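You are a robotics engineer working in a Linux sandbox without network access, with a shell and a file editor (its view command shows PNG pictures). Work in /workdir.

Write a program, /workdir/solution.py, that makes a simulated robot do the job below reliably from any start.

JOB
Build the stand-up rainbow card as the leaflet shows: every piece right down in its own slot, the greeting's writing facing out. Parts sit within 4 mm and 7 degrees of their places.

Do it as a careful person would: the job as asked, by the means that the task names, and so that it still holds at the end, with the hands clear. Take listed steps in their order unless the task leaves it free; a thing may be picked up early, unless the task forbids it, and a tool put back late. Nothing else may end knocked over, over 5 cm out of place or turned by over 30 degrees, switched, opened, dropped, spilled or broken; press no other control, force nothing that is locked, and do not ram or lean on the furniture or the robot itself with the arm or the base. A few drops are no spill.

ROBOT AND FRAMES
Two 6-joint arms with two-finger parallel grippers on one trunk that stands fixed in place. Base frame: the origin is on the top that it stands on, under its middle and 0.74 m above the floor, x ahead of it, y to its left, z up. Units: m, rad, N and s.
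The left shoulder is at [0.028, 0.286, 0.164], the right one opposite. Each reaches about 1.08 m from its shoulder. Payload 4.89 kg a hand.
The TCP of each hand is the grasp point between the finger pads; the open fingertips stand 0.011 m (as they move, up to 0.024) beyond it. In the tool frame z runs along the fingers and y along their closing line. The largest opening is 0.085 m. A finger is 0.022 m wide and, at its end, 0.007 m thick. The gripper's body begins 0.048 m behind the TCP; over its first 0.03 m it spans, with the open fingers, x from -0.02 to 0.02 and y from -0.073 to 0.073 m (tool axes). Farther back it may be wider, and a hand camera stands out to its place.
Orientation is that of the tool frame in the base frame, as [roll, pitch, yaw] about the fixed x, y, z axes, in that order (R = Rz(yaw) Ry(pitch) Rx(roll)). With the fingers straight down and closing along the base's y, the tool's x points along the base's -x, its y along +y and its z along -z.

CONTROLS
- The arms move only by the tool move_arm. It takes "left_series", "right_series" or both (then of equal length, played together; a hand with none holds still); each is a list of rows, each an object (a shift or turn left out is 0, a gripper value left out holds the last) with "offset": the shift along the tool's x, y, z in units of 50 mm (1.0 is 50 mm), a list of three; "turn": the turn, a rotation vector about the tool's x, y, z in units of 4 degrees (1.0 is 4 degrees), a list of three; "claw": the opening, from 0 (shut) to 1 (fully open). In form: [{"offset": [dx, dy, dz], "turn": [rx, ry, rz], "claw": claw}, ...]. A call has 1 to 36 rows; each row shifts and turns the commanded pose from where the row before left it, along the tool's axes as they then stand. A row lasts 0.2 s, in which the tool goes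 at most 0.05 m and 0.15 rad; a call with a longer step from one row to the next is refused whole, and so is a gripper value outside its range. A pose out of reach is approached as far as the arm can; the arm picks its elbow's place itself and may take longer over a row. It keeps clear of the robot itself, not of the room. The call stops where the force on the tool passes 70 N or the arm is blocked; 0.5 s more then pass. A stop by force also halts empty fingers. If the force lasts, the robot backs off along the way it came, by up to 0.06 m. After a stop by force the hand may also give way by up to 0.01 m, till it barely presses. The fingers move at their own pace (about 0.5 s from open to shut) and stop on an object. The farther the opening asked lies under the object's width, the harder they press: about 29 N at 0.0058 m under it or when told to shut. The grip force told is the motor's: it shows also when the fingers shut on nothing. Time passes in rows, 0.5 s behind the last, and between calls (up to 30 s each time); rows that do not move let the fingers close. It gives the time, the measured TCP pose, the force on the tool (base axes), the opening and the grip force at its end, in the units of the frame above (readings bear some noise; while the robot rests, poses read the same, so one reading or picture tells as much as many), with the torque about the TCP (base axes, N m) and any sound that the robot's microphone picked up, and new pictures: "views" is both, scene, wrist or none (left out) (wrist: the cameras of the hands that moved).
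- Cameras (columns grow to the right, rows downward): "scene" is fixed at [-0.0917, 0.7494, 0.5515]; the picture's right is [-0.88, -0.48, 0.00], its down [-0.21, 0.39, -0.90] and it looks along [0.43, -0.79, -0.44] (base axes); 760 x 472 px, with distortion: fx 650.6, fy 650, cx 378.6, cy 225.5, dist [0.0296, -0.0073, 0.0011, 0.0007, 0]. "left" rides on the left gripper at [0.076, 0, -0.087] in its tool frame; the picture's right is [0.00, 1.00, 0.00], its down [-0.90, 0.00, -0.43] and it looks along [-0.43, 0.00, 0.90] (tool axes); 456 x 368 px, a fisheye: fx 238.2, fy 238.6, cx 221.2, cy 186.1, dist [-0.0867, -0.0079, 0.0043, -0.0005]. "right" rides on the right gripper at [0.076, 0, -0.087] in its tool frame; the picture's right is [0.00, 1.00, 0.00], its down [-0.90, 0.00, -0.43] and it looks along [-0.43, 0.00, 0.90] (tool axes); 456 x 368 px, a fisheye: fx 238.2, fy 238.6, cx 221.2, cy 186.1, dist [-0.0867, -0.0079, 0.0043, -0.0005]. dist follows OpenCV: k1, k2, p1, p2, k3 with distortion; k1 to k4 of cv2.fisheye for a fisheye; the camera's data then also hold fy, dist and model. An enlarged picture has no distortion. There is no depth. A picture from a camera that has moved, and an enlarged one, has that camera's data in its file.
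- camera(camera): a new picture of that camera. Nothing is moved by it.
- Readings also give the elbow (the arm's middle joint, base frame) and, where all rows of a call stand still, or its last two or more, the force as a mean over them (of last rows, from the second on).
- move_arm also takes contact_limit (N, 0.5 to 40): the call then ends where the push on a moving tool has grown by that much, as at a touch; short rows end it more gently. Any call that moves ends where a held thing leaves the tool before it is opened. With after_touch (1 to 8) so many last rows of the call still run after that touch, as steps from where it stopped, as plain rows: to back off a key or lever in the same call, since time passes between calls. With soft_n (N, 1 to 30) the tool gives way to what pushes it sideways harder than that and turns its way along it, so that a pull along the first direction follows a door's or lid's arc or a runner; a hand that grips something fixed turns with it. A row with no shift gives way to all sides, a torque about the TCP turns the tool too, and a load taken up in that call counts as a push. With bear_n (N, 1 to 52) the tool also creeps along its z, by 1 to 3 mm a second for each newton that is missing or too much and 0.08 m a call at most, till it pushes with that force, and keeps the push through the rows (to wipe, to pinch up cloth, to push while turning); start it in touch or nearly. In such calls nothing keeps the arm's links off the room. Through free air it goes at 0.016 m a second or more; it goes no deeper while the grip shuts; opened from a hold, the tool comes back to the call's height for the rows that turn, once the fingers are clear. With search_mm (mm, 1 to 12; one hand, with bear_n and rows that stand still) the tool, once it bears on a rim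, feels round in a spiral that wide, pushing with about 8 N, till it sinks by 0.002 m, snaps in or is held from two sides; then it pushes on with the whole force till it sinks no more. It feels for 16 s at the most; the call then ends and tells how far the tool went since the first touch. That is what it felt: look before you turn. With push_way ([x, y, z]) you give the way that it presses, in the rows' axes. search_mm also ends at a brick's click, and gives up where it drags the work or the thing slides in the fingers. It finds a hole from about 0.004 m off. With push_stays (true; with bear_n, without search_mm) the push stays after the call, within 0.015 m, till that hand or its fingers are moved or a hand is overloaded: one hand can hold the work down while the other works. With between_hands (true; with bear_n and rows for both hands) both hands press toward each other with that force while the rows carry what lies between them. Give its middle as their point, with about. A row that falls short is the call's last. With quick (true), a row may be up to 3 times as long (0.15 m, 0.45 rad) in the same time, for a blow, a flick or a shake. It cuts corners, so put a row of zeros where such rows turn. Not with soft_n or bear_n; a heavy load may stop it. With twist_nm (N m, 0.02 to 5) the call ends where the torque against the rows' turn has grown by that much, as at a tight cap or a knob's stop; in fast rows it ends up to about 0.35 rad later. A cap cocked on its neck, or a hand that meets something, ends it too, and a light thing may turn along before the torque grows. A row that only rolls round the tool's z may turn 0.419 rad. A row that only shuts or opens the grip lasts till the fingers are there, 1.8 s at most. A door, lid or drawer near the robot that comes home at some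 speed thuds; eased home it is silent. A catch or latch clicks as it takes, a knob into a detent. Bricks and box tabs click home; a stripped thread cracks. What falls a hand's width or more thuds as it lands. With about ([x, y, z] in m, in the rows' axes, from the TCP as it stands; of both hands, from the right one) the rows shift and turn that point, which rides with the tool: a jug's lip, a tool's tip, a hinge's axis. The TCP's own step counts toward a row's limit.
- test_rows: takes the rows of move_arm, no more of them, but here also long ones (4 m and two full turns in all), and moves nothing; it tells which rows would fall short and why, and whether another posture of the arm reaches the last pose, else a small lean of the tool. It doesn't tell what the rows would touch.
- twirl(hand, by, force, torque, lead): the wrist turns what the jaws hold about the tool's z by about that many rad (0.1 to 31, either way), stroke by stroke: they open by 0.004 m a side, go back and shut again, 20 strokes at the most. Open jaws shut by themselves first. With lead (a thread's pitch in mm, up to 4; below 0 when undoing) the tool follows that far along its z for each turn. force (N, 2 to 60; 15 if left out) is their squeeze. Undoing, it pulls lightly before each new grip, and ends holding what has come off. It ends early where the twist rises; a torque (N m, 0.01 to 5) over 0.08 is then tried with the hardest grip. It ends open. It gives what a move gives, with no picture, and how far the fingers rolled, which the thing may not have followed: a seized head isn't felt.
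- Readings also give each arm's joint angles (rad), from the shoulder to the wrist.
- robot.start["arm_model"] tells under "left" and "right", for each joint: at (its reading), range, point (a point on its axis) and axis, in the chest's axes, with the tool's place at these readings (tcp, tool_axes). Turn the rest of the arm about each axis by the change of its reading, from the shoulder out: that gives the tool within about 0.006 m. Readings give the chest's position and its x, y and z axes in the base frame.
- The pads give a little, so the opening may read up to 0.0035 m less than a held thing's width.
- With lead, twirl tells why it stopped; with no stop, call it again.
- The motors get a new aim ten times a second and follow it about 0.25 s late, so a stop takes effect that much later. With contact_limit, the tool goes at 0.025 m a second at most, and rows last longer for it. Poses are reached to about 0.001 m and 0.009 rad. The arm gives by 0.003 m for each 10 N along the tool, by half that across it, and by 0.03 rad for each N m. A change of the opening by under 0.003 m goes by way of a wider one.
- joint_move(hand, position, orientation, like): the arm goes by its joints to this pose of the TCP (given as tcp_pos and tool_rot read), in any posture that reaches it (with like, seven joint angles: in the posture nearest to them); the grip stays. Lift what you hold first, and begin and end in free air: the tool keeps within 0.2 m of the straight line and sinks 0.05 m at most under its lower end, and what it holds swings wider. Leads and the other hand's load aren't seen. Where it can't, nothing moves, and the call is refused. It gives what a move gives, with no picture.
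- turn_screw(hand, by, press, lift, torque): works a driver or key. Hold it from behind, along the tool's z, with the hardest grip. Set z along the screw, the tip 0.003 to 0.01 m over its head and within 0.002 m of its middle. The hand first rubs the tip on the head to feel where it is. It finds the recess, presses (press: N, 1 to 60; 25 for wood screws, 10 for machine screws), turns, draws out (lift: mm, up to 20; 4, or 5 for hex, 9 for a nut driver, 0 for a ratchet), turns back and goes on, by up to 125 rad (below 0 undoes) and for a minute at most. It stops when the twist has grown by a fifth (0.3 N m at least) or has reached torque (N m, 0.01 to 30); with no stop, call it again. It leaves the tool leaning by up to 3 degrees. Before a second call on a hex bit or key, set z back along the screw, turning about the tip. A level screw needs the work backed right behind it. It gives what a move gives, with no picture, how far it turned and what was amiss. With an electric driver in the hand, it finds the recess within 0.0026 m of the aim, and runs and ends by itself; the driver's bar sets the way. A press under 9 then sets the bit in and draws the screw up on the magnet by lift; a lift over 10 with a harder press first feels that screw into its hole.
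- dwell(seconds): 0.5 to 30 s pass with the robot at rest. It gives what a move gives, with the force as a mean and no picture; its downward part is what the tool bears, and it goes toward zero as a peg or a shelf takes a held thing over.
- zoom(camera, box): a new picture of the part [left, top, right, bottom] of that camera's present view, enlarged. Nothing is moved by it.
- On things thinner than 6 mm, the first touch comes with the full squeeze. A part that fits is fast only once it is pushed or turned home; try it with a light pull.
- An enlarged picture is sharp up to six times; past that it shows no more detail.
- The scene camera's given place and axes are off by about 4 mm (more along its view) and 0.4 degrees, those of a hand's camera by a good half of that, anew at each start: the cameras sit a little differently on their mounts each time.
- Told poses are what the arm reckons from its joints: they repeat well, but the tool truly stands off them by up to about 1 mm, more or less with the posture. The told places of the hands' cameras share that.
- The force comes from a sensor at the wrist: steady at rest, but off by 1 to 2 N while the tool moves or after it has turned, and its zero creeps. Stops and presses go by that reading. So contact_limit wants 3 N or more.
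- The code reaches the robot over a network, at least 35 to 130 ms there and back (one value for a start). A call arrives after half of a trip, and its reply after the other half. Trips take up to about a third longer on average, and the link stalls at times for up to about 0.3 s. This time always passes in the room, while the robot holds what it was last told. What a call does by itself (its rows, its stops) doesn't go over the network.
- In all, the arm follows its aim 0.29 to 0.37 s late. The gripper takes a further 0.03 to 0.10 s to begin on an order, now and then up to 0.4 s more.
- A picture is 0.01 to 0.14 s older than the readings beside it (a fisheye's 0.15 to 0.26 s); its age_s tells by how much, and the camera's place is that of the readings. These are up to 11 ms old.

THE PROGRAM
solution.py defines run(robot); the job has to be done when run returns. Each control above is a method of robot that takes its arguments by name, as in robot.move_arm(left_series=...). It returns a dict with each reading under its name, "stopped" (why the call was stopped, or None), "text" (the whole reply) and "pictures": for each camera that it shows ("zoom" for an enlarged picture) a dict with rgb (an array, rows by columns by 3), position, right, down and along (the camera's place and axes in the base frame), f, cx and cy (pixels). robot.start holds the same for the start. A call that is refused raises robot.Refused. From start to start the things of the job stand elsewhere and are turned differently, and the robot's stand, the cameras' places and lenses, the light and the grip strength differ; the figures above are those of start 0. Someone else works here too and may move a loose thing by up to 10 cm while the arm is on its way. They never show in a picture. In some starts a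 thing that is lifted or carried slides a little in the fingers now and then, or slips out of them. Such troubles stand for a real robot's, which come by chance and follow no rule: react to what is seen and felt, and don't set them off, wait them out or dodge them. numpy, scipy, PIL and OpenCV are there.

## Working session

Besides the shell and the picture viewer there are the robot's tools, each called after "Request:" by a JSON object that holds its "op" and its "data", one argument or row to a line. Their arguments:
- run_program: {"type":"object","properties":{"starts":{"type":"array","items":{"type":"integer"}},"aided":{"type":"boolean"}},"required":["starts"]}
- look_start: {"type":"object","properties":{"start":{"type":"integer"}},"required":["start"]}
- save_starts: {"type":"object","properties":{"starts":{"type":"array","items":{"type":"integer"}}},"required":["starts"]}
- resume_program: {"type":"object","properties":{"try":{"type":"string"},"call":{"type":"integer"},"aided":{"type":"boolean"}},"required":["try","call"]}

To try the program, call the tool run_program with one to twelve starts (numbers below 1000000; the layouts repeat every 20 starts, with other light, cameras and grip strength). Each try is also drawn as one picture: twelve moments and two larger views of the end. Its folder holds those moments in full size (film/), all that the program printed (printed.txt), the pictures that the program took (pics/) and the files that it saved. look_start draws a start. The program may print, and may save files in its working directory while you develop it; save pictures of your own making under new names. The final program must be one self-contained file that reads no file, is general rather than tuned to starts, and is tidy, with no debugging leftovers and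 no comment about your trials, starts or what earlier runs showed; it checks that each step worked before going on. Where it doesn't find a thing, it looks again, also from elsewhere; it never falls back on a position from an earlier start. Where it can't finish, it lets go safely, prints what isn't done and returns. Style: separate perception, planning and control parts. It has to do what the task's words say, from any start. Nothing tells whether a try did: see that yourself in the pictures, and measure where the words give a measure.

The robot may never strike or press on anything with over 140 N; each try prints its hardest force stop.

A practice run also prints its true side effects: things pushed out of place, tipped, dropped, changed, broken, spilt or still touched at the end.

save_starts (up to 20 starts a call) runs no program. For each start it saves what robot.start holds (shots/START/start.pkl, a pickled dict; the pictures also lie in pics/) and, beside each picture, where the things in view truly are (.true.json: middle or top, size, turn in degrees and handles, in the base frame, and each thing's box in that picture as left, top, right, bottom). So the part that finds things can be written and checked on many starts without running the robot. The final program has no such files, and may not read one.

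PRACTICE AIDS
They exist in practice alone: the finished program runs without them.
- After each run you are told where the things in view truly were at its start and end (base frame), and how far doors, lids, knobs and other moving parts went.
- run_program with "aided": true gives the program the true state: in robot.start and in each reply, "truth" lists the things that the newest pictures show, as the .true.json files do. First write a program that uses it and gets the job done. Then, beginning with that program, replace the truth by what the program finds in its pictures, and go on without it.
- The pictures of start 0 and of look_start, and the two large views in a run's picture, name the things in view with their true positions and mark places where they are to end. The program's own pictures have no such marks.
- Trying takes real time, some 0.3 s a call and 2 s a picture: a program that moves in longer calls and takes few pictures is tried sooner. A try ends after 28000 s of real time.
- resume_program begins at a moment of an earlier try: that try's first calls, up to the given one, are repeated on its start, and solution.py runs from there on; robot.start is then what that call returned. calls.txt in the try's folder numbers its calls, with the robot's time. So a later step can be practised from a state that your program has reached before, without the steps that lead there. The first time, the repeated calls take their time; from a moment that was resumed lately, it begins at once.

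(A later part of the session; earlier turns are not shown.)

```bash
        heading = np.arctan2(y, x) + self.side * np.arcsin(self.offset / np.hypot(x, y))
        ahead = np.array([np.cos(heading), np.sin(heading), 0])
        inward = self.side * np.cross(ahead, up)
        forward = self.side * np.cross(inward, along)
        if np.linalg.norm(forward) < 0.25:
            return None
        forward = unit(forward)
        knee = centre - self.wrist * forward
        end = knee - self.offset * inward
        span = np.linalg.norm(end - self.origin)
        a, b = self.upper_arm, self.forearm
        bend = np.arccos(np.clip((span ** 2 - a ** 2 - b ** 2) / (2 * a * b), -1, 1))
        if not self.bend_range[0] + 0.25 < bend < self.bend_range[1] - 0.03:
            return None
        rise = (np.arctan2((end - self.origin) @ up, (end - self.origin) @ ahead)
                + np.arctan2(b * np.sin(bend), a + b * np.cos(bend)))
        elbow = self.origin + a * (np.cos(rise) * ahead + np.sin(rise) * up)
        upper = [self.column,
                 chain(self.origin + 0.04 * inward, self.origin + 0.16 * inward, 0.062, 4),
                 chain(self.origin + 0.138 * inward, elbow + 0.138 * inward, 0.052, 12),
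                 chain(elbow + 0.02 * inward, elbow + 0.15 * inward, 0.062, 4)]
        lower = [chain(elbow, end, 0.044, 12),
                 chain(end - 0.02 * inward, knee, 0.044, 5),
                 chain(knee - 0.02 * forward, centre, 0.044, 4),
                 chain(centre - 0.02 * along, centre + 0.08 * along, 0.044, 4)]
        hand = np.c_[apply(tool, [(0, 0, 0), (0, 0, -0.08), (0.07, 0, -0.1)]), (0.03, 0.07, 0.035)]
        roll = np.arctan2(np.cross(-forward, tool[:3, 0]) @ along, -forward @ tool[:3, 0])
        return Posture(roll, np.vstack(upper), np.vstack(lower), hand)

    def sweep(self, start, end):
        """Poses on an arc about the shoulder, turning the way that the wrist can; None if none."""
        def polar(tool):
            x, y, z = tool[:3, 3] - self.origin
            lean = np.cross((0, 0, -1), tool[:3, 2])
            lean = unit(lean) * np.arctan2(np.linalg.norm(lean), -tool[2, 2])
            upright = pose(turn=-lean) @ tool
            bearing = self.side * (wrapped(self.side * np.arctan2(y, x) - 0.5) + 0.5)
            return np.r_[np.hypot(x, y), bearing, z, np.arctan2(upright[1, 0], upright[0, 0]), lean]

        def tool_at(radius, bearing, z, yaw, *lean):
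            position = self.origin + (radius * np.cos(bearing), radius * np.sin(bearing), z)
            return pose(position, lean) @ looking_down((0, 0, 0), yaw)

        first, last = polar(start), polar(end)
        short_turn = wrapped(last[3] - first[3])
        for turn in (short_turn, short_turn - np.copysign(2 * np.pi, short_turn)):
            last[3] = first[3] + turn
            change = last - first
            way = np.linalg.norm(change[:3] * (1, max(first[0], last[0]), 1))
            count = int(max(way / 0.045, (abs(turn) + np.linalg.norm(change[4:])) / 0.14)) + 1
            path = [tool_at(*values) for values in np.linspace(first, last, count + 1)]
            postures = [self.posture(tool) for tool in path[1:]]
            if all(postures) and np.abs(np.unwrap([p.roll for p in postures])).max() < self.roll_limit:
                return path[1:]
        return None

    def parking(self, heading, height):
        """A pose out of the way, with the arm turned outward by this angle."""
        turn = pose(self.origin * (1, 1, 0), (0, 0, self.side * heading))
        return turn @ looking_down((0.36, -self.side * self.offset, height))


class Surroundings:
    """What an arm has to keep clear of: boards, standing pieces, the leaflet and the trunk."""

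    def __init__(self, kit, arms, ignored=None):
        self.arms = arms
        self.trunk = np.vstack([chain((-0.1, 0, 0.085), (0.035, 0, 0.085), 0.035, 6),
                                chain((-0.01, 0, 0.02), (-0.01, 0, 0.05), 0.05, 2),
                                chain((-0.01, 0, 0.1), (-0.19, 0, 0.9), 0.022, 30)])
        things, self.top = [], BOARD_HEIGHT
        for piece in kit.standing():
            if piece is not ignored:
                sway = THICKNESS / 2 + 0.012 * piece.points[:, 2]
                things.append(np.c_[apply(piece.slot.seat(), piece.points), sway])
                self.top = max(self.top, things[-1][:, 2].max())
        for board in kit.boards:
            steps = [np.linspace(-half, half, 12) for half in board.size / 2 - 0.008]
            grid = [(x, y, -BOARD_HEIGHT / 2) for x, y in itertools.product(*steps)]
            things.append(np.c_[apply(board.pose, grid), np.full(len(grid), BOARD_HEIGHT / 2)])
        self.things = np.vstack(things)
        self.tree = cKDTree(self.things[:, :3])
        self.leaflet_foot = np.mean([board.pose[0, 3] + board.size[1] / 2 + 0.008
                                     for board in kit.boards if board is not kit.base])

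    def _room_clearance(self, spheres):
        """To the table, and to the leaflet, which leans back from behind the racks."""
        x, _, z, radius = spheres.T
        slope = (self.leaflet_foot - x) * np.cos(27 * DEG) + z * np.sin(27 * DEG)
        return (np.minimum(np.maximum(slope, z - 0.27), z + 0.02) - radius).min()

    def clearance(self, hand, tool, gap, load=None):
        """The room to spare at this tool pose; `load` is a held piece with its pose on the tool."""
        posture = self.arms[hand].posture(tool)
        if posture is None or abs(posture.roll) > self.arms[hand].roll_limit:
            return -np.inf
        robot = np.vstack([self.trunk, self.arms[OTHER[hand]].column])
        bulky = np.vstack([robot, posture.upper]) + (0, 0, 0, 6 * MM)
        links = np.vstack([posture.upper[4:], posture.lower])
        near = np.vstack([self.things[self.tree.query_ball_point(apply(tool, (0, 0, -0.06)), 0.14)], bulky])
        spare = [prism_clearance(gripper_prisms(gap), seen_from(tool, near)),
                 sphere_clearance(links, robot) - 10 * MM,
                 sphere_clearance(posture.lower[-12:], posture.upper) - 3 * MM,
                 (self.tree.query(links[:, :3])[0] - links[:, 3]).min() - 8 * MM,
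                 self._room_clearance(np.vstack([links, posture.hand]))]
        if load:
            piece, hold = load
            body = np.c_[apply(tool @ hold, piece.points), np.full(len(piece.points), 4 * MM)]
            spare += [self.tree.query(body[:, :3])[0].min() - 7 * MM,
                      sphere_clearance(body, bulky), self._room_clearance(body)]
        return min(spare)

    def is_free(self, hand, path, gap, load=None, margin=0.0):
        return all(self.clearance(hand, tool, gap, load) > margin for tool in path)

    def route(self, hand, start, goal, gap, load=None):
        """Poses up from the start and across to above the goal; None if there is no free way."""
        def height_for(tool, level):
            lowest = apply(tool, [(x, 0, FINGERTIP) for x in (-11 * MM, 11 * MM)])[:, 2].min()
            if load:
                lowest = min(lowest, apply(tool @ load[1], load[0].points)[:, 2].min())
            return max(level - lowest, 0.0)

        levels = np.arange(self.top + 0.02, 0.035, -0.035)
        for leaving, arriving in sorted(itertools.product(levels, levels), key=sum, reverse=True):
            up, over = raised(start, height_for(start, leaving)), raised(goal, height_for(goal, arriving))
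            if not (self.arms[hand].posture(up) and self.arms[hand].posture(over)):
                continue
            across = self.arms[hand].sweep(up, over)
            if across and self.is_free(hand, across, gap, load, 4 * MM):
                return line(start, up) + across
        return None

    def way_aside(self, hand, start, gap, busy_now, busy_path):
        """Poses that take this hand's arm out of the other one's path; None if there are none."""
        arm, busy = self.arms[hand], self.arms[OTHER[hand]]
        swept = np.vstack([posture.spheres() for posture in map(busy.posture, busy_path) if posture])

        def apart(tool, spheres):
            return sphere_clearance(arm.posture(tool).spheres(), spheres) > 15 * MM

        def out_of_the_way(tool):
            return sphere_clearance(arm.posture(tool).spheres()[5:], swept) > 20 * MM

        if out_of_the_way(start):
            return []
        standing = busy.posture(busy_now).spheres()
        for heading, height in itertools.product((10, 40, 75, -15, 110, 170), (0.42, 0.62)):
            spot = arm.parking(heading * DEG, height)
            path = out_of_the_way(spot) and self.route(hand, start, spot, gap)
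            if path and all(apart(tool, standing) for tool in path):
                return path
        return None


@dataclass
class Grip:
    """A way to take a piece: the tool's pose in its frame, and a tip of the hand while it is drawn."""
    hand: str
    on_piece: np.ndarray
    tip: float
    cost: float

    def drawing(self, seat):
        """Tool poses from the pinch until the piece is out of its slot; the hand rights itself."""
        pinch = apply(self.on_piece, (0, 0, FINGERTIP - 5 * MM))
        return [raised(seat, lift) @ turned_about(pinch, (self.tip * share, 0, 0)) @ self.on_piece
                for lift in np.linspace(0, LIFT_OUT, 9)
                for share in [max(0.0, 1 - lift / (SLOT_DEPTH + 4 * MM))]]

    def approach(self, seat):
        """The tool pose from which the fingers slide onto the piece."""
        return raised(self.drawing(seat)[0], 30 * MM)


def grips_for(piece, room, last_hand):
    """The grips that fit both at the piece's slot and at its goal, best first."""
    def on_piece(hub, side, lean):
        up = np.array([side * np.sin(lean), 0, np.cos(lean)])
        position = np.insert(hub, 1, 0) + (piece.reach + FINGERTIP) * up
        return looking_down(position, 0 if side > 0 else np.pi) @ pose(turn=(0, -lean, 0))

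    def spare(hand, path, gap):
        return min(room.clearance(hand, tool, gap) for tool in path)

    def column(tool):
        return [raised(tool, lift) for lift in (0, 0.012, 0.025, 0.045, 0.07)]

    here, there = piece.slot.seat(), piece.goal.seat()
    near_hand = "left" if here[1, 3] > there[1, 3] else "right"
    best_lean = 15 if piece.half_width > 60 * MM else 0
    grips = []
    for tip in (0, 8, 11, 14, 17):
        for hand, hub, side, lean in itertools.product(HANDS, piece.hubs, (1, -1), (0, 15, -15, 25, -25)):
            grip = Grip(hand, on_piece(hub, side, lean * DEG), tip * DEG, 0.0)
            least = spare(hand, column(there @ grip.on_piece), RELEASE_GAP)
            if least > 0:
                least = min(least, spare(hand, column(grip.drawing(here)[0]), PICK_GAP))
            if least > 0:
                grip.cost = (abs(lean - best_lean) / 15 + (hand != near_hand) + 0.5 * (hand != last_hand)
                             + max(0.0, 2 - least / (2 * MM)))
                grips.append(grip)
        if grips:
            yield from sorted(grips, key=lambda grip: grip.cost)
            grips = []


E
cat > src/d_control.py <<'E'
# ======================================================================================
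# Control
# ======================================================================================

FULL_GAP = 85 * MM
MAX_ROWS = 36


def rows_along(start, path):
    rows = []
    for before, after in zip([start] + path, path):
        change = twist(inv(before) @ after)
        rows.append({"offset": (change[:3] / (50 * MM)).tolist(), "turn": (change[3:] / (4 * DEG)).tolist()})
    return rows


class Arm:
    """One hand with its camera. `aim` follows the pose that the robot was last told."""

    def __init__(self, robot, hand):
        self.robot, self.hand = robot, hand
        self.mount, self.white = NOMINAL_MOUNT, np.ones(3)
        self.lens = robot.start["pictures"][hand]
        self._read(robot.start)
        self.aim = self.tool

    def _read(self, reply):
        turn = Rotation.from_euler("xyz", reply[f"{self.hand}_tool_rot"]).as_rotvec()
        self.tool = pose(reply[f"{self.hand}_tcp_pos"], turn)
        self.force = np.array(reply.get(f"{self.hand}_mean force", reply[f"{self.hand}_force"]))
        self.gap = reply[f"{self.hand}_finger_gap"]
        self.stopped = reply["stopped"]

    def _play(self, rows, **options):
        self._read(self.robot.move_arm(**{f"{self.hand}_series": rows}, **options))

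    def follow(self, path, gap=None, limit=None, rest=2):
        """Moves through these poses, one a row. False if the robot stopped or fell short."""
        path = list(path) + [path[-1]] * rest
        options = {"contact_limit": limit} if limit else {}
        for first in range(0, len(path), MAX_ROWS):
            part = path[first:first + MAX_ROWS]
            rows = rows_along(self.aim, part)
            if gap is not None and first == 0:
                rows[0]["claw"] = gap / FULL_GAP
            self._play(rows, **options)
            miss = twist(inv(part[-1]) @ self.tool)
            if self.stopped or np.linalg.norm(miss[:3]) > 5 * MM or np.linalg.norm(miss[3:]) > 2 * DEG:
                self.aim = self.tool
                return False
            self.aim = part[-1]
        return True

    def glide(self, goal, step=45 * MM, **options):
        return self.follow(line(self.aim, goal, step), **options)

    def aim_for(self, goal):
        """The aim that takes the measured pose to this goal."""
        return goal @ inv(self.tool) @ self.aim

    def set_gap(self, gap):
        self._play([{"claw": gap / FULL_GAP}, {}, {}])

    def can_follow(self, path):
        stride = len(path) // (MAX_ROWS - 1) + 1
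        rows = rows_along(self.aim, path[::-1][::stride][::-1])
        return "fall short" not in self.robot.test_rows(**{f"{self.hand}_series": rows})["text"]

    def look(self, above=12 * DEG, half_angle=25 * DEG):
        """An undistorted picture around a direction that far above the camera's axis."""
        focal, x, y = (self.lens[key] for key in ("f", "cx", "cy"))
        box = np.array([x, y - focal * above] * 2) + focal * half_angle * np.array([-1, -1, 1, 1])
        picture = self.robot.zoom(camera=self.hand, box=[int(round(v)) for v in box])["pictures"]["zoom"]
        return View(picture, self.tool @ self.mount, self.white, self.tool, self.gap)

    def look_wide(self):
        picture = self.robot.camera(camera=self.hand)["pictures"][self.hand]
        return View(picture, self.tool @ self.mount, self.white, self.tool, self.gap)


E
cat > src/e_job.py <<'E'
# ======================================================================================
# The job
# ======================================================================================

class Builder:
    def __init__(self, robot):
        chest = np.array(robot.start["chest position"])
        self.robot = robot
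        self.kit = Kit()
        self.arms = {hand: Arm(robot, hand) for hand in HANDS}
        self.models = {hand: Kinematics(robot.start["arm_model"][hand], chest) for hand in HANDS}
        self.loads = dict.fromkeys(HANDS)
        self.last_hand = "right"

    def room(self, ignored=None):
        return Surroundings(self.kit, self.models, ignored)

    # ---- moving about

    def make_way(self, hand, path):
        """Takes the other arm out of this hand's path. False if it can't go anywhere."""
        other = self.arms[OTHER[hand]]
        aside = self.room().way_aside(other.hand, other.aim, other.gap, self.arms[hand].aim, path)
        return aside is not None and (not aside or other.follow(aside, rest=0))

    def travel(self, arm, goal, gap=None, ignored=None):
        """Goes to above the goal, with the way down to it left free by the other arm."""
        path = self.room(ignored).route(arm.hand, arm.aim, goal, gap or arm.gap, self.loads[arm.hand])
        if path is None or not self.make_way(arm.hand, path + line(path[-1], goal)):
            raise Trouble("there is no free way")
        if not arm.follow(path, gap=gap, rest=3):
            raise Trouble(f"the arm did not arrive ({arm.stopped})")

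    # ---- finding things

    def survey(self):
        """Finds the three boards from high up, looking again from other places if need be."""
        for arm in self.arms.values():
            arm.glide(raised(arm.aim, 0.42 - arm.aim[2, 3]), gap=PICK_GAP, rest=0)
        for x, y in ((0.40, 0.22), (0.48, 0.15), (0.42, 0.40)):
            for arm in sorted(self.arms.values(), key=lambda arm: self.models[arm.hand].side * arm.aim[1, 3]):
                model = self.models[arm.hand]
                spot = looking_down((x, model.side * y, 0.42))
                arm.follow(model.sweep(arm.aim, spot) or line(arm.aim, spot), rest=3)
            for arm in self.arms.values():
                view = arm.look_wide()
                cast = table_white(view)
                arm.white, view.rgb = arm.white * cast, view.rgb / np.float32(cast)
                for board in self.kit.boards:
                    frame = locate_board(view, board, self.kit.pieces, slack=4)
                    if frame is not None and (board.pose is None or abs(frame[1, 3] - view.eye[1]) < y):
                        board.pose = frame
            if all(board.pose is not None for board in self.kit.boards):
                return
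        raise Trouble("not found: " + ", ".join(board.name for board in self.kit.boards if board.pose is None))

    def calibrate(self, arm):
        """Finds how the camera sits on the hand, by looking at the base with the wrist turned."""
        model, base = self.models[arm.hand], self.kit.base
        for _ in range(3):
            tools, sightings = [], []
            for height, roll in ((0.22, -120), (0.10, -120), (0.10, 0), (0.22, 0), (0.22, 120), (0.10, 120)):
                room = self.room()
                for shift in (0, 0.03, -0.03, 0.06, 0.09, 0.12):
                    spot = looking_down(base.pose[:3, 3] + (shift, 0, height))
                    posture = model.posture(spot)
                    spot = spot @ pose(turn=(0, 0, roll * DEG - posture.roll if posture else 0))
                    if room.is_free(arm.hand, [spot, raised(spot, 0.06)], arm.gap, margin=10 * MM):
                        break
                else:
                    continue
                self.travel(arm, spot)
                if arm.aim[2, 3] > spot[2, 3] + MM:
                    arm.glide(spot, rest=3)
                view = arm.look()
                frame = locate_board(view, base, self.kit.pieces, slack=20)
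                if frame is not None:
                    base.pose = frame
                    tools.append(arm.tool)
                    sightings.append(inv(view.pose) @ frame)
            if len(tools) >= 4:
                mount, misfit = solve_mount(tools, sightings)
                if misfit < 6:
                    arm.mount = mount
                    return
        raise Trouble(f"the {arm.hand} camera's place could not be measured")

    def sight(self, arm, board):
        """Looks at a board and notes where it is. Returns the view and how far it had moved."""
        view = arm.look()
        frame = locate_board(view, board, self.kit.pieces)
        if frame is None:
            frame = locate_board(arm.look_wide(), board, self.kit.pieces)
        if frame is None:
            raise Trouble(f"the {board.name} is not seen")
        change = twist(inv(board.pose) @ frame)
        board.pose = frame
        return view, np.linalg.norm(change[:2]) + 0.1 * abs(change[5])

    def come_over(self, arm, board, goal, **options):
        """Travels to above goal(), again if the board turns out to have moved."""
        for _ in range(4):
            self.travel(arm, goal(), **options)
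            view, moved = self.sight(arm, board)
            if moved < 6 * MM:
                return view
        raise Trouble(f"the {board.name} keeps moving")

    # ---- one piece

    def choose_grip(self, piece):
        room = self.room(ignored=piece)
        for grip in grips_for(piece, room, self.last_hand):
            arm = self.arms[grip.hand]
            approach, drawing = grip.approach(piece.slot.seat()), grip.drawing(piece.slot.seat())
            placed = piece.goal.seat() @ grip.on_piece
            fetch = room.route(arm.hand, arm.aim, approach, PICK_GAP)
            carry = fetch and room.route(arm.hand, drawing[-1], placed, THICKNESS, (piece, inv(grip.on_piece)))
            if not carry:
                continue
            fetch += line(fetch[-1], drawing[0])
            whole = fetch + drawing[-1:] + carry + line(carry[-1], placed)
            if self.make_way(arm.hand, whole) and arm.can_follow(fetch) and arm.can_follow(whole):
                return grip
        raise Trouble("no hand can take it there")

    def pick(self, piece, grip):
        arm, slot = self.arms[grip.hand], piece.slot
        self.last_hand = grip.hand
        self.come_over(arm, slot.board, lambda: grip.approach(slot.seat()), gap=PICK_GAP, ignored=piece)
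        arm.glide(arm.aim_for(grip.approach(slot.seat())), step=30 * MM)
        if not arm.glide(arm.aim_for(grip.drawing(slot.seat())[0]), step=4 * MM, limit=4):
            raise Trouble("the fingers met something")
        arm.set_gap(0)
        if not 1.5 * MM < arm.gap < 7 * MM:
            raise Trouble("the fingers did not close on it")
        self.sight(arm, slot.board)
        drawing = grip.drawing(slot.seat())
        error = twist(inv(drawing[0]) @ arm.tool)
        on_piece = grip.on_piece @ pose(error[:3] * (1, 0, 1), error[3:] * (0, 1, 0))
        offset = inv(drawing[0]) @ arm.aim
        piece.slot, self.loads[arm.hand] = None, (piece, inv(on_piece))
        if not arm.follow([tool @ offset for tool in drawing[1:]], limit=15):
            raise Trouble("it did not come out of its slot")

    def align(self, arm, slot, height):
        """Brings the held piece's foot over the slot; the arm takes small steps only from afar."""
        piece, hold = self.loads[arm.hand]
        target = slot.seat() @ pose((0, 0, SLOT_DEPTH + height))
        for attempt in range(7):
            error = twist(inv(target) @ arm.tool @ hold)
            sideways = abs(error[1]) + piece.half_foot * abs(error[5])
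            if max(sideways / 0.3, abs(error[0]) / 0.5, abs(error[2]) / 1.0) < MM * (1 + 0.1 * attempt):
                break
            tilt = error[3:5] * (np.abs(error[3:5]) > 0.008)
            gain = 1.0 if attempt == 0 else 0.7
            goal = target @ pose(-gain * error[:3], -gain * np.r_[tilt, error[5]]) @ inv(target) @ arm.aim
            aside = target @ pose((2 * MM, 2 * MM, 4 * MM), (0, 0, 0.02)) @ inv(target) @ goal
            if not arm.follow(line(arm.aim, aside, 5 * MM) + [aside] + line(aside, goal, 3 * MM), limit=4):
                return False
        return True

    def insert(self, arm, slot):
        """Lowers the held piece until it bears on something. Returns how far it is from its seat."""
        piece, hold = self.loads[arm.hand]

        def left():
            return (inv(slot.seat()) @ arm.tool @ hold)[2, 3]

        free = arm.force[2]
        for depth, step in ((SLOT_DEPTH - 2.5 * MM, 1.5 * MM), (2 * MM, 2 * MM), (-1 * MM, MM), (-2.5 * MM, MM)):
            arrived = arm.glide(raised(arm.aim, depth - left()), step=step, limit=5)
            if not arrived or arm.force[2] - free > 2.5:
                break
        return left()

    def place(self, arm, slot):
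        piece, hold = self.loads[arm.hand]

        def hover():
            return raised(slot.seat(), LIFT_OUT) @ inv(hold)

        self.come_over(arm, slot.board, hover)
        arm.glide(raised(hover(), arm.aim[2, 3] - hover()[2, 3]), rest=0)
        arm.glide(hover(), step=20 * MM, rest=3)
        for attempt in range(3):
            self.sight(arm, slot.board)
            self.align(arm, slot, 2.5 * MM)
            if self.insert(arm, slot) < 3 * MM:
                break
            arm.glide(hover(), step=5 * MM, rest=3)
        else:
            raise Trouble("it does not go into its slot")
        arm.set_gap(RELEASE_GAP)
        piece.slot, self.loads[arm.hand] = slot, None
        arm.glide(raised(arm.aim, 40 * MM), step=8 * MM)
        self.sight(arm, slot.board)

    def build(self):
        self.survey()
        for arm in self.arms.values():
            self.calibrate(arm)
        for piece in self.kit.pieces:
            grip = self.choose_grip(piece)
            self.pick(piece, grip)
            self.place(self.arms[grip.hand], piece.goal)


def run(robot):
    Builder(robot).build()
E
cat > dev/wrap.py <<'E'


# ---------------- development logging (not part of the final program)
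import pickle as _pk, traceback as _tb, time as _tm
_LOG=[];_TXT=[];_S={'n':0,'t':0,'depth':0}
np.set_printoptions(suppress=True,linewidth=220,precision=2)
def _say(*a): _TXT.append(f"[{_S['n']} {_S['t']}] "+' '.join(str(x) for x in a))
class _Robot:
    def __init__(s,r): s._r=r; s.start=r.start; s.Refused=r.Refused
    def __getattr__(s,name):
        f=getattr(s._r,name)
        def call(**k):
            _S['n']+=1
            r=f(**k)
            _S['t']=r.get('time_s',_S['t'])
            for p in r['pictures'].values(): p['call']=_S['n']
            _LOG.append(('call',_S['n'],name,k,{a:b for a,b in r.items() if a not in('pictures',)}))
            if name=='move_arm':
                h='left' if 'left_series' in k else 'right'
                snd=[l for l in r['text'].split('\n') if 'sound' in l or 'heard' in l or 'short' in l]
                _say('   move',h[0],len(k[h+'_series']),k.get('contact_limit',''),np.array(r[h+'_tcp_pos'])*1e3,'F',r.get(h+'_mean force',r[h+'_force']),'gap',r[h+'_finger_gap'],r[h+'_finger_force'],r['stopped'] or '',*snd)
            if name=='test_rows' and 'fall short' in r['text']: _say('   TEST',r['text'][:200])
            return r
        return call
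def _fmt(v):
    if isinstance(v,np.ndarray) and v.shape==(4,4): return str(twist(v)*1e3)
    if isinstance(v,(Piece,Board)): return v.name
    if isinstance(v,Slot): return v.board.name
    if isinstance(v,Arm): return v.hand
    if isinstance(v,Grip): return f'Grip({v.hand} x{v.on_piece[0,3]*1e3:.0f} side{np.sign(v.on_piece[0,0])} lean{-np.degrees(np.arcsin(v.on_piece[2,0])):.0f} tip{v.tip/DEG:.0f} cost{v.cost:.1f})'
    if isinstance(v,(float,np.floating)): return f'{v:.4f}'
    if isinstance(v,tuple): return '('+', '.join(_fmt(x) for x in v)+')'
    if isinstance(v,(list,View,Builder)) or callable(v): return ''
    return str(v)
def _strip(v):
    if isinstance(v,View): return ('view',v.call,v.pose,v.white_,v.tool,v.gap)
    if isinstance(v,Board): return ('board',v.name,v.pose)
    if isinstance(v,Piece): return ('piece',v.name)
    if isinstance(v,list) and v and isinstance(v[0],Piece): return ('pieces',[None if p.slot is None else 'home' if p.slot is p.home else 'goal' for p in v],[b.pose for b in _S['b'].kit.boards])
    if hasattr(v,'__dataclass_fields__'): return dict(v.__dict__)
    return v
def _trace(owner,name,keep=False,enter=False):
    f=getattr(owner,name,None) if owner else globals().get(name)
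    if f is None: return
    def g(*a,**k):
        if enter: _say('>',name,*[_fmt(x) for x in a])
        rec=[_strip(x) for x in a] if keep else None
        t0=_tm.process_time()
        try: r=f(*a,**k)
        except Trouble as e:
            _say('!',name,repr(e)); raise
        if keep: _LOG.append(('fn',_S['n'],name,rec,k,_strip(r)))
        if not(enter and r is None): _say(' ',name,*[_fmt(x) for x in a if isinstance(x,(Piece,Board))],'->',_fmt(r),'cpu %.1f'%(_tm.process_time()-t0))
        return r
    setattr(owner,name,g) if owner else globals().__setitem__(name,g)
_vi=View.__init__
def _vinit(s,picture,frame=None,white=(1,1,1),*a,**k):
    _vi(s,picture,frame,white,*a,**k); s.call=picture.get('call',0); s.white_=white
View.__init__=_vinit
_bi=Builder.__init__
def _binit(s,r): _bi(s,r); _S['b']=s
Builder.__init__=_binit
for _n in ('locate_board','solve_mount','trace_edge','fit_face','piece_stands','writing_shown','find_lying'): _trace(None,_n,keep=True)
for _n in ('fit_board','table_white'): _trace(None,_n)
for _n in ('survey','calibrate','choose_grip','pick','place','align','insert','measure_hold','verify','recover','settle','inspect'): _trace(Builder,_n,enter=_n not in('align','insert'))
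_run=run
def run(robot):
    t0=_tm.time()
    try:
        (globals().get('_dev') or _run)(_Robot(robot))
    except Exception:
        _say(_tb.format_exc()); print(_tb.format_exc()[-400:])
    finally:
        _say('real',round(_tm.time()-t0))
        open('trace.txt','w').write('\n'.join(_TXT)+'\n'); _pk.dump(_LOG,open('log.pkl','wb'))
E
cat > mk.sh <<'E'
#!/bin/bash
# mk.sh [dev script]: build solution.py with logging ; mk.sh final: build the clean one
cat src/[a-e]_*.py > dev/core.py
if [ "$1" = final ]; then cp dev/core.py solution.py; else cat dev/core.py dev/wrap.py $1 > solution.py; fi
python3 -c "import solution"
E
chmod +x mk.sh; ./mk.sh
cat > dev/plan_test.py <<'E'
import sys,json,glob,pickle,time
from core import *
import core
np.set_printoptions(suppress=True,linewidth=200,precision=3)
def truth(s):
    T={}
    for f in glob.glob(f'shots/{s}/pics/*.true.json'):
        for t in json.load(open(f))['things']: T[t['name']]=t
    def P(n,dy=0): t=T[n];return pose(t['centre'][:2]+[.019],(0,0,t['yaw']*DEG))@pose((0,dy,0))
    return [P('slotted card base'),P('yellow rainbow arch'),P('greeting banner',.084)]
class R:
    def __init__(s,k): s.start=pickle.load(open(f'shots/{k}/start.pkl','rb'))
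def follow(s,path,gap=None,**k):
    for r in rows_along(s.aim,list(path)):
        assert np.linalg.norm(r['offset'])<=1 and np.linalg.norm(r['turn'])*4*DEG<=.15,r
    s.aim=s.tool=path[-1];s.gap=gap or s.gap;R.rows+=len(path);return True
if __name__=='__main__':
  Arm.follow=follow;Arm.can_follow=lambda s,p:True
  for k in map(int,sys.argv[1:]):
    b=Builder(R(k));R.rows=0;t0=time.time()
    for bd,p in zip(b.kit.boards,truth(k)): bd.pose=p
    for h,a in b.arms.items():
        a.aim=a.tool=looking_down((.4,.22*b.models[h].side,.42));a.gap=PICK_GAP
    o=[]
    for p in b.kit.pieces:
        try:
            g=b.choose_grip(p);a=b.arms[g.hand]
            b.travel(a,g.approach(p.slot.seat()),gap=PICK_GAP,ignored=p);a.aim=g.drawing(p.slot.seat())[-1];p.slot=None;b.loads[a.hand]=(p,inv(g.on_piece));a.gap=.003
            b.travel(a,raised(p.goal.seat(),LIFT_OUT)@g.on_piece);a.aim=raised(p.goal.seat()@g.on_piece,.04);b.loads[a.hand]=None;b.last_hand=a.hand
            oa=b.arms[OTHER[a.hand]].aim
            o.append(f"{g.hand[0]}{'+' if g.on_piece[0,0]>0 else '-'}{-np.degrees(np.arcsin(g.on_piece[2,0]))+1e-6:.0f}"+(f"t{g.tip/DEG:.0f}" if g.tip else '')+('B' if oa[0,3]<0.1 else ''))
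        except Trouble as e: o.append('FAIL:'+p.name+':'+str(e)[:8]);b.loads=dict.fromkeys(HANDS)
        p.slot=p.goal
    print(k,*o,R.rows,round(time.time()-t0),flush=True)
E
(python3 dev/plan_test.py 0 1 2 3 4 5 6 7 8 9 > /tmp/a &  python3 dev/plan_test.py 10 11 12 13 14 15 16 17 18 19 > /tmp/b; wait; cat /tmp/a /tmp/b)
```

```text
0 l+0 r+-25 l+25 r+0 r+0 l+0 l-15 l+0 FAIL:red arch:no hand  r+0 r+0 r+0 r+15 l+15 679 4
1 l+0 l+-25 l--25 r+15 r+0 r+0 r-15 l+0 FAIL:red arch:no hand  r+0 r+0 r+0 r+15 l+15 727 4
2 r+-15 r--25t8 l+25 r+0 r-0 r-0 l-15 l+0 FAIL:red arch:no hand  r+0 r+0 r+0 r--15 l-15 656 6
3 l+0 r+-25 l+25 r+0B r+0B r+0B r-15 l-0 FAIL:red arch:no hand  r+0 r+0 r-0 r--15 l+15 776 4
4 l+0 l+-25 l+25 l+15 l--15 l+0 l+15 l-0 FAIL:red arch:no hand  r-0 r-0 r-0 r--15 l+15 698 4
5 r+0 r+-25 l+25 r+0 r-0 r+0 l-15 l+0 FAIL:red arch:no hand  r+0 r+0 r+0 r--15 l+15 717 4
6 r+0 r+-25 l--25 r+0 r+0 r+0 l-15 l-0 FAIL:red arch:no hand  r+0 r+0 r+0 r+15 l-15 445 2
7 l+0 r+-25 l+-25t8 l+0 l-0 l+0 l-15 l-0 FAIL:red arch:no hand  r+0 r+0 r+0 r--15 l+15 660 5
8 l+0 r+-25 l+25 l+0 l+0 l+0 l-15 l-0 FAIL:red arch:no hand  r+0 r+0 r+0 l--15 l+15 475 3
9 l+-25 l+-15t8 l--25 l+15 l+0 l+0 l-15 l+0 FAIL:red arch:no hand  r+0 r+0 r+0 r--15 l+15 644 4
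10 l+0 r+-25 l-25t8 r+0 r+0 l-0 l-15 l-0 FAIL:red arch:no hand  r+0 r+0 r+0 r--15 l+15 529 4
11 l+0 r+-25 l+25 r+0 r+0 r+0 l+15 l-0 FAIL:red arch:no hand  r+0 r+0 r+0 r--15 l+15 704 4
12 l+0 r+-25 l+25 r+0 r+0 r+0 l+15 l-0 FAIL:red arch:no hand  r+0 r+0 r+0 r--15 l+15 700 4
13 r+0 r+-25 l--25 r+0 r-0 r+0 l-15 l-0 FAIL:red arch:no hand  r+0 r+0 r+0 r--15 l-15 474 3
14 l+0 l--25t8 l+25 l+15 l--15 l+0 l+15 l+0 FAIL:red arch:no hand  r+0 r+0 r+0 r--15 l+15 744 4
15 r+0B r+-25B r-25t8B r+15B r+0B r+0B r+15B r+0B FAIL:red arch:no hand  r+0B r+0B r+0B r+15B l+15 427 3
16 l+0 r+-25 l--25 l+15 l+15 l+0 l-15 l-0 FAIL:red arch:no hand  r+0 r+0 r+0 r--15 l-15 683 5
17 l+0 r+-25 l+25 r+0 r+0 l+0 l-15 l-0 FAIL:red arch:no hand  r+0 r+0 r+0 r--15 l+15 726 4
18 r+0 r+-25 r--25 r+0 r+0 r+0 l-15 l-0 FAIL:red arch:no hand  r+0 r+0 r+0 r+15 l-15 481 3
19 r+0 r+-25 l+25 r-0 r-0 r-0 l-15 l-0 FAIL:red arch:no hand  r-0 r-0 r-0 r--15 l+15 692 4
```

```bash
cd /workdir && ls && wc -l src/*.py dev/*.py && cat mk.sh && cat src/a_kit.py
```

```text
dev
mk.sh
pics
runs
shots
show_truth.py
solution.py
src
start0
   210 src/a_kit.py
   256 src/b_see.py
   291 src/c_plan.py
    80 src/d_control.py
   210 src/e_job.py
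    38 dev/basic.py
  1047 dev/core.py
    43 dev/edge.py
    21 dev/geo.py
    34 dev/plan_test.py
    17 dev/sheet.py
    16 dev/t1.py
    16 dev/t2.py
    12 dev/t3.py
    19 dev/t4.py
    16 dev/t5.py
    14 dev/t6.py
    17 dev/t7.py
    25 dev/t8.py
    11 dev/t9.py
    75 dev/wrap.py
  2468 total
#!/bin/bash
# mk.sh [dev script]: build solution.py with logging ; mk.sh final: build the clean one
cat src/[a-e]_*.py > dev/core.py
if [ "$1" = final ]; then cp dev/core.py solution.py; else cat dev/core.py dev/wrap.py $1 > solution.py; fi
python3 -c "import solution"
"""Builds the stand-up rainbow card: fourteen flat pieces go from two racks into a slotted base.

The file has five parts: the kit's shapes, perception, planning, control and the job itself.
Poses are 4x4 matrices; lengths are metres, or millimetres where they are multiplied by MM.
"""
import itertools
from dataclasses import dataclass

import cv2
import numpy as np
from scipy import ndimage
from scipy.optimize import least_squares
from scipy.spatial import cKDTree
from scipy.spatial.distance import cdist
from scipy.spatial.transform import Rotation

MM = 0.001
DEG = np.pi / 180
HANDS = ("left", "right")
OTHER = {"left": "right", "right": "left"}


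class Trouble(Exception):
    """A step did not work."""


def pose(shift=(0, 0, 0), turn=(0, 0, 0)):
    result = np.eye(4)
    result[:3, :3] = cv2.Rodrigues(np.array(turn, float))[0]
    result[:3, 3] = shift
    return result


def twist(frame):
    """The shift and the rotation vector of a pose, as six numbers."""
    return np.r_[frame[:3, 3], Rotation.from_matrix(frame[:3, :3]).as_rotvec()]


def inv(frame):
    return np.linalg.inv(frame)


def apply(frame, points):
    return np.asarray(points) @ frame[:3, :3].T + frame[:3, 3]


def raised(frame, height):
    return pose((0, 0, height)) @ frame


def turned_about(point, turn):
    return pose(point, turn) @ pose(-np.asarray(point))


def wrapped(angle):
    return (angle + np.pi) % (2 * np.pi) - np.pi


def unit(vectors):
    return vectors / (np.linalg.norm(vectors, axis=-1, keepdims=True) + 1e-12)


# ======================================================================================
# The kit
#
# A board's frame lies in the middle of its top face, x along the slots and y to the back.
# A piece's frame lies in the middle of its lower edge and has the axes of its board.
# ======================================================================================

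BOARD_HEIGHT = 19 * MM
SLOT_DEPTH = 15 * MM
SLOT_WIDTH = 5.2 * MM
SLOT_EXCESS = 2.8 * MM
THICKNESS = 3 * MM


@dataclass(eq=False)
class Board:
    name: str
    size: np.ndarray
    colour: np.ndarray
    tint: np.ndarray
    slots: list
    pose: np.ndarray = None


@dataclass(eq=False)
class Slot:
    board: Board
    x: float
    y: float
    length: float

    def seat(self):
        """The pose of a piece that is right down in this slot."""
        return self.board.pose @ pose((self.x, self.y, -SLOT_DEPTH))


class Piece:
    """A flat piece. It is pinched `reach` away from one of its `hubs`, toward the wrist."""

    def __init__(self, name, colour, half_outline, hubs, reach, home, goal):
        half = np.array(half_outline, float) * MM
        self.name = name
        self.colour = np.array(colour, float)
        self.outline = np.vstack([half, half[::-1] * (-1, 1)])
        self.half_width, self.height = half.max(axis=0)
        self.half_foot = half[half[:, 1] == 0, 0].max()
        self.hubs = np.array(hubs, float) * MM
        self.reach = reach * MM
        self.home, self.goal = self._cut_slot(*home), self._cut_slot(*goal)
        self.slot = self.home
        self.points = self._cover(4 * MM)

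    def _cut_slot(self, board, x, y):
        board.slots.append(Slot(board, x * MM, y * MM, 2 * self.half_foot + SLOT_EXCESS))
        return board.slots[-1]

    def _cover(self, spacing):
        contour = self.outline.astype(np.float32)
        grid = itertools.product(np.arange(-self.half_width, self.half_width, 2 * spacing),
                                 np.arange(0, self.height, 2 * spacing))
        inner = [(x, 0, z) for x, z in grid if cv2.pointPolygonTest(contour, (x, z), False) > 0]
        return np.vstack([self.rim(spacing)[0]] + inner)

    def rim(self, spacing):
        """Points along the outline in the piece's frame, and their outward normals."""
        ring = np.vstack([self.outline, self.outline[:1]])
        way = np.r_[0, np.cumsum(np.linalg.norm(np.diff(ring, axis=0), axis=1))]

        def at(stations):
            x, z = (np.interp(stations, way, column) for column in ring.T)
            return np.c_[x, np.zeros_like(x), z]

        stations = np.arange(spacing / 2, way[-1] - spacing / 4, spacing)
        along = unit(at(stations + 1e-5) - at(stations))
        return at(stations), np.cross((0, 1, 0), along)

    def faces(self, frame):
        """The outlines of the front and the back when the piece has this pose."""
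        return [apply(frame, np.insert(self.outline, 1, y, axis=1))
                for y in (-THICKNESS / 2, THICKNESS / 2)]


def arc(x, z, across, up, first, last):
    angles = np.linspace(first, last, int(abs(last - first) / 5) + 2) * DEG
    return list(zip(x + across * np.cos(angles), z + up * np.sin(angles)))


class Kit:
    """The three boards, and the pieces in the order of the leaflet's steps."""

    def __init__(self):
        def board(name, size, colour, tint):
            return Board(name, np.array(size) * MM, np.array(colour, float), np.float32(tint), [])

        wood = (200, 165, 120), (1, 0, -1)
        base = board("card base", (210, 145), (130, 160, 95), (-0.5, 1, -0.5))
        wide = board("wide rack", (210, 235), *wood)
        narrow = board("narrow rack", (170, 235), *wood)
        foot = [(0, 0), (9, 0), (9, 15), (3, 15)]

        def cloud(name, side):
            shape = ([(0, 0), (17, 0)] + arc(18, 28, 12, 12, -95, 92)
                     + arc(0, 33, 18, 18, 23, 90))
            return Piece(f"{name} cloud", (225, 220, 215), shape, [(0, 33)], 1,
                         (narrow, 47 * side, -32), (base, 69 * side, -49))

        def arch(rank, name, colour):
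            outer, inner = 32 + 12 * rank, 21 + 12 * rank
            shape = (arc(0, 27, inner, inner, 90, 0) + [(inner, 0), (outer, 0)]
                     + arc(0, 27, outer, outer, 0, 90))
            return Piece(f"{name} arch", colour, shape, [(0, 27)], outer - 11,
                         (wide, 0, -102 + 34 * rank), (base, 0, -35 + 13 * rank))

        def balloon(name, colour, height, home, x):
            shape = foot + arc(0, height - 17.5, 15, 17.5, -78.5, 90)
            return Piece(f"{name} balloon", colour, shape, [(0, height - 17.5)], -4,
                         (narrow, *home), (base, x, 45))

        rays = [(r * np.cos(a * DEG), 133 + r * np.sin(a * DEG))
                for a, r in zip(range(-75, 91, 15), itertools.cycle((17, 24)))]
        banner = [(0, 0), (30, 0), (30, 16), (44, 16), (44, 39), (0, 39)]
        sky = [(0, 0), (85, 0), (85, 16), (100, 16)] + arc(84, 156, 16, 16, 0, 90) + [(0, 172)]
        self.base = base
        self.boards = [base, wide, narrow]
        self.pieces = [
            Piece("greeting banner", (225, 212, 190), banner, [(0, 24)], 0,
                  (narrow, 0, -84), (base, 0, -63)),
            cloud("left", -1),
            cloud("right", 1),
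            arch(0, "purple", (115, 65, 145)),
            arch(1, "blue", (55, 100, 170)),
            arch(2, "green", (75, 140, 65)),
            arch(3, "yellow", (220, 175, 45)),
            arch(4, "orange", (215, 110, 40)),
            arch(5, "red", (185, 45, 45)),
            Piece("sun", (225, 170, 35), foot + [(3, 113)] + rays, [(0, 133)], 2,
                  (narrow, -40, 85), (base, -68, 45)),
            balloon("purple", (145, 90, 175), 163, (40, 85), -8),
            balloon("teal", (45, 145, 135), 157, (42, 25), 50),
            balloon("pink", (215, 90, 140), 133, (-42, 25), 83),
            Piece("sky panel", (150, 180, 205), sky, [(21, 156), (-34, 156)], 0,
                  (wide, 0, 102), (base, 0, 60)),
        ]

    def standing(self):
        return [piece for piece in self.pieces if piece.slot and piece.slot.board.pose is not None]
```

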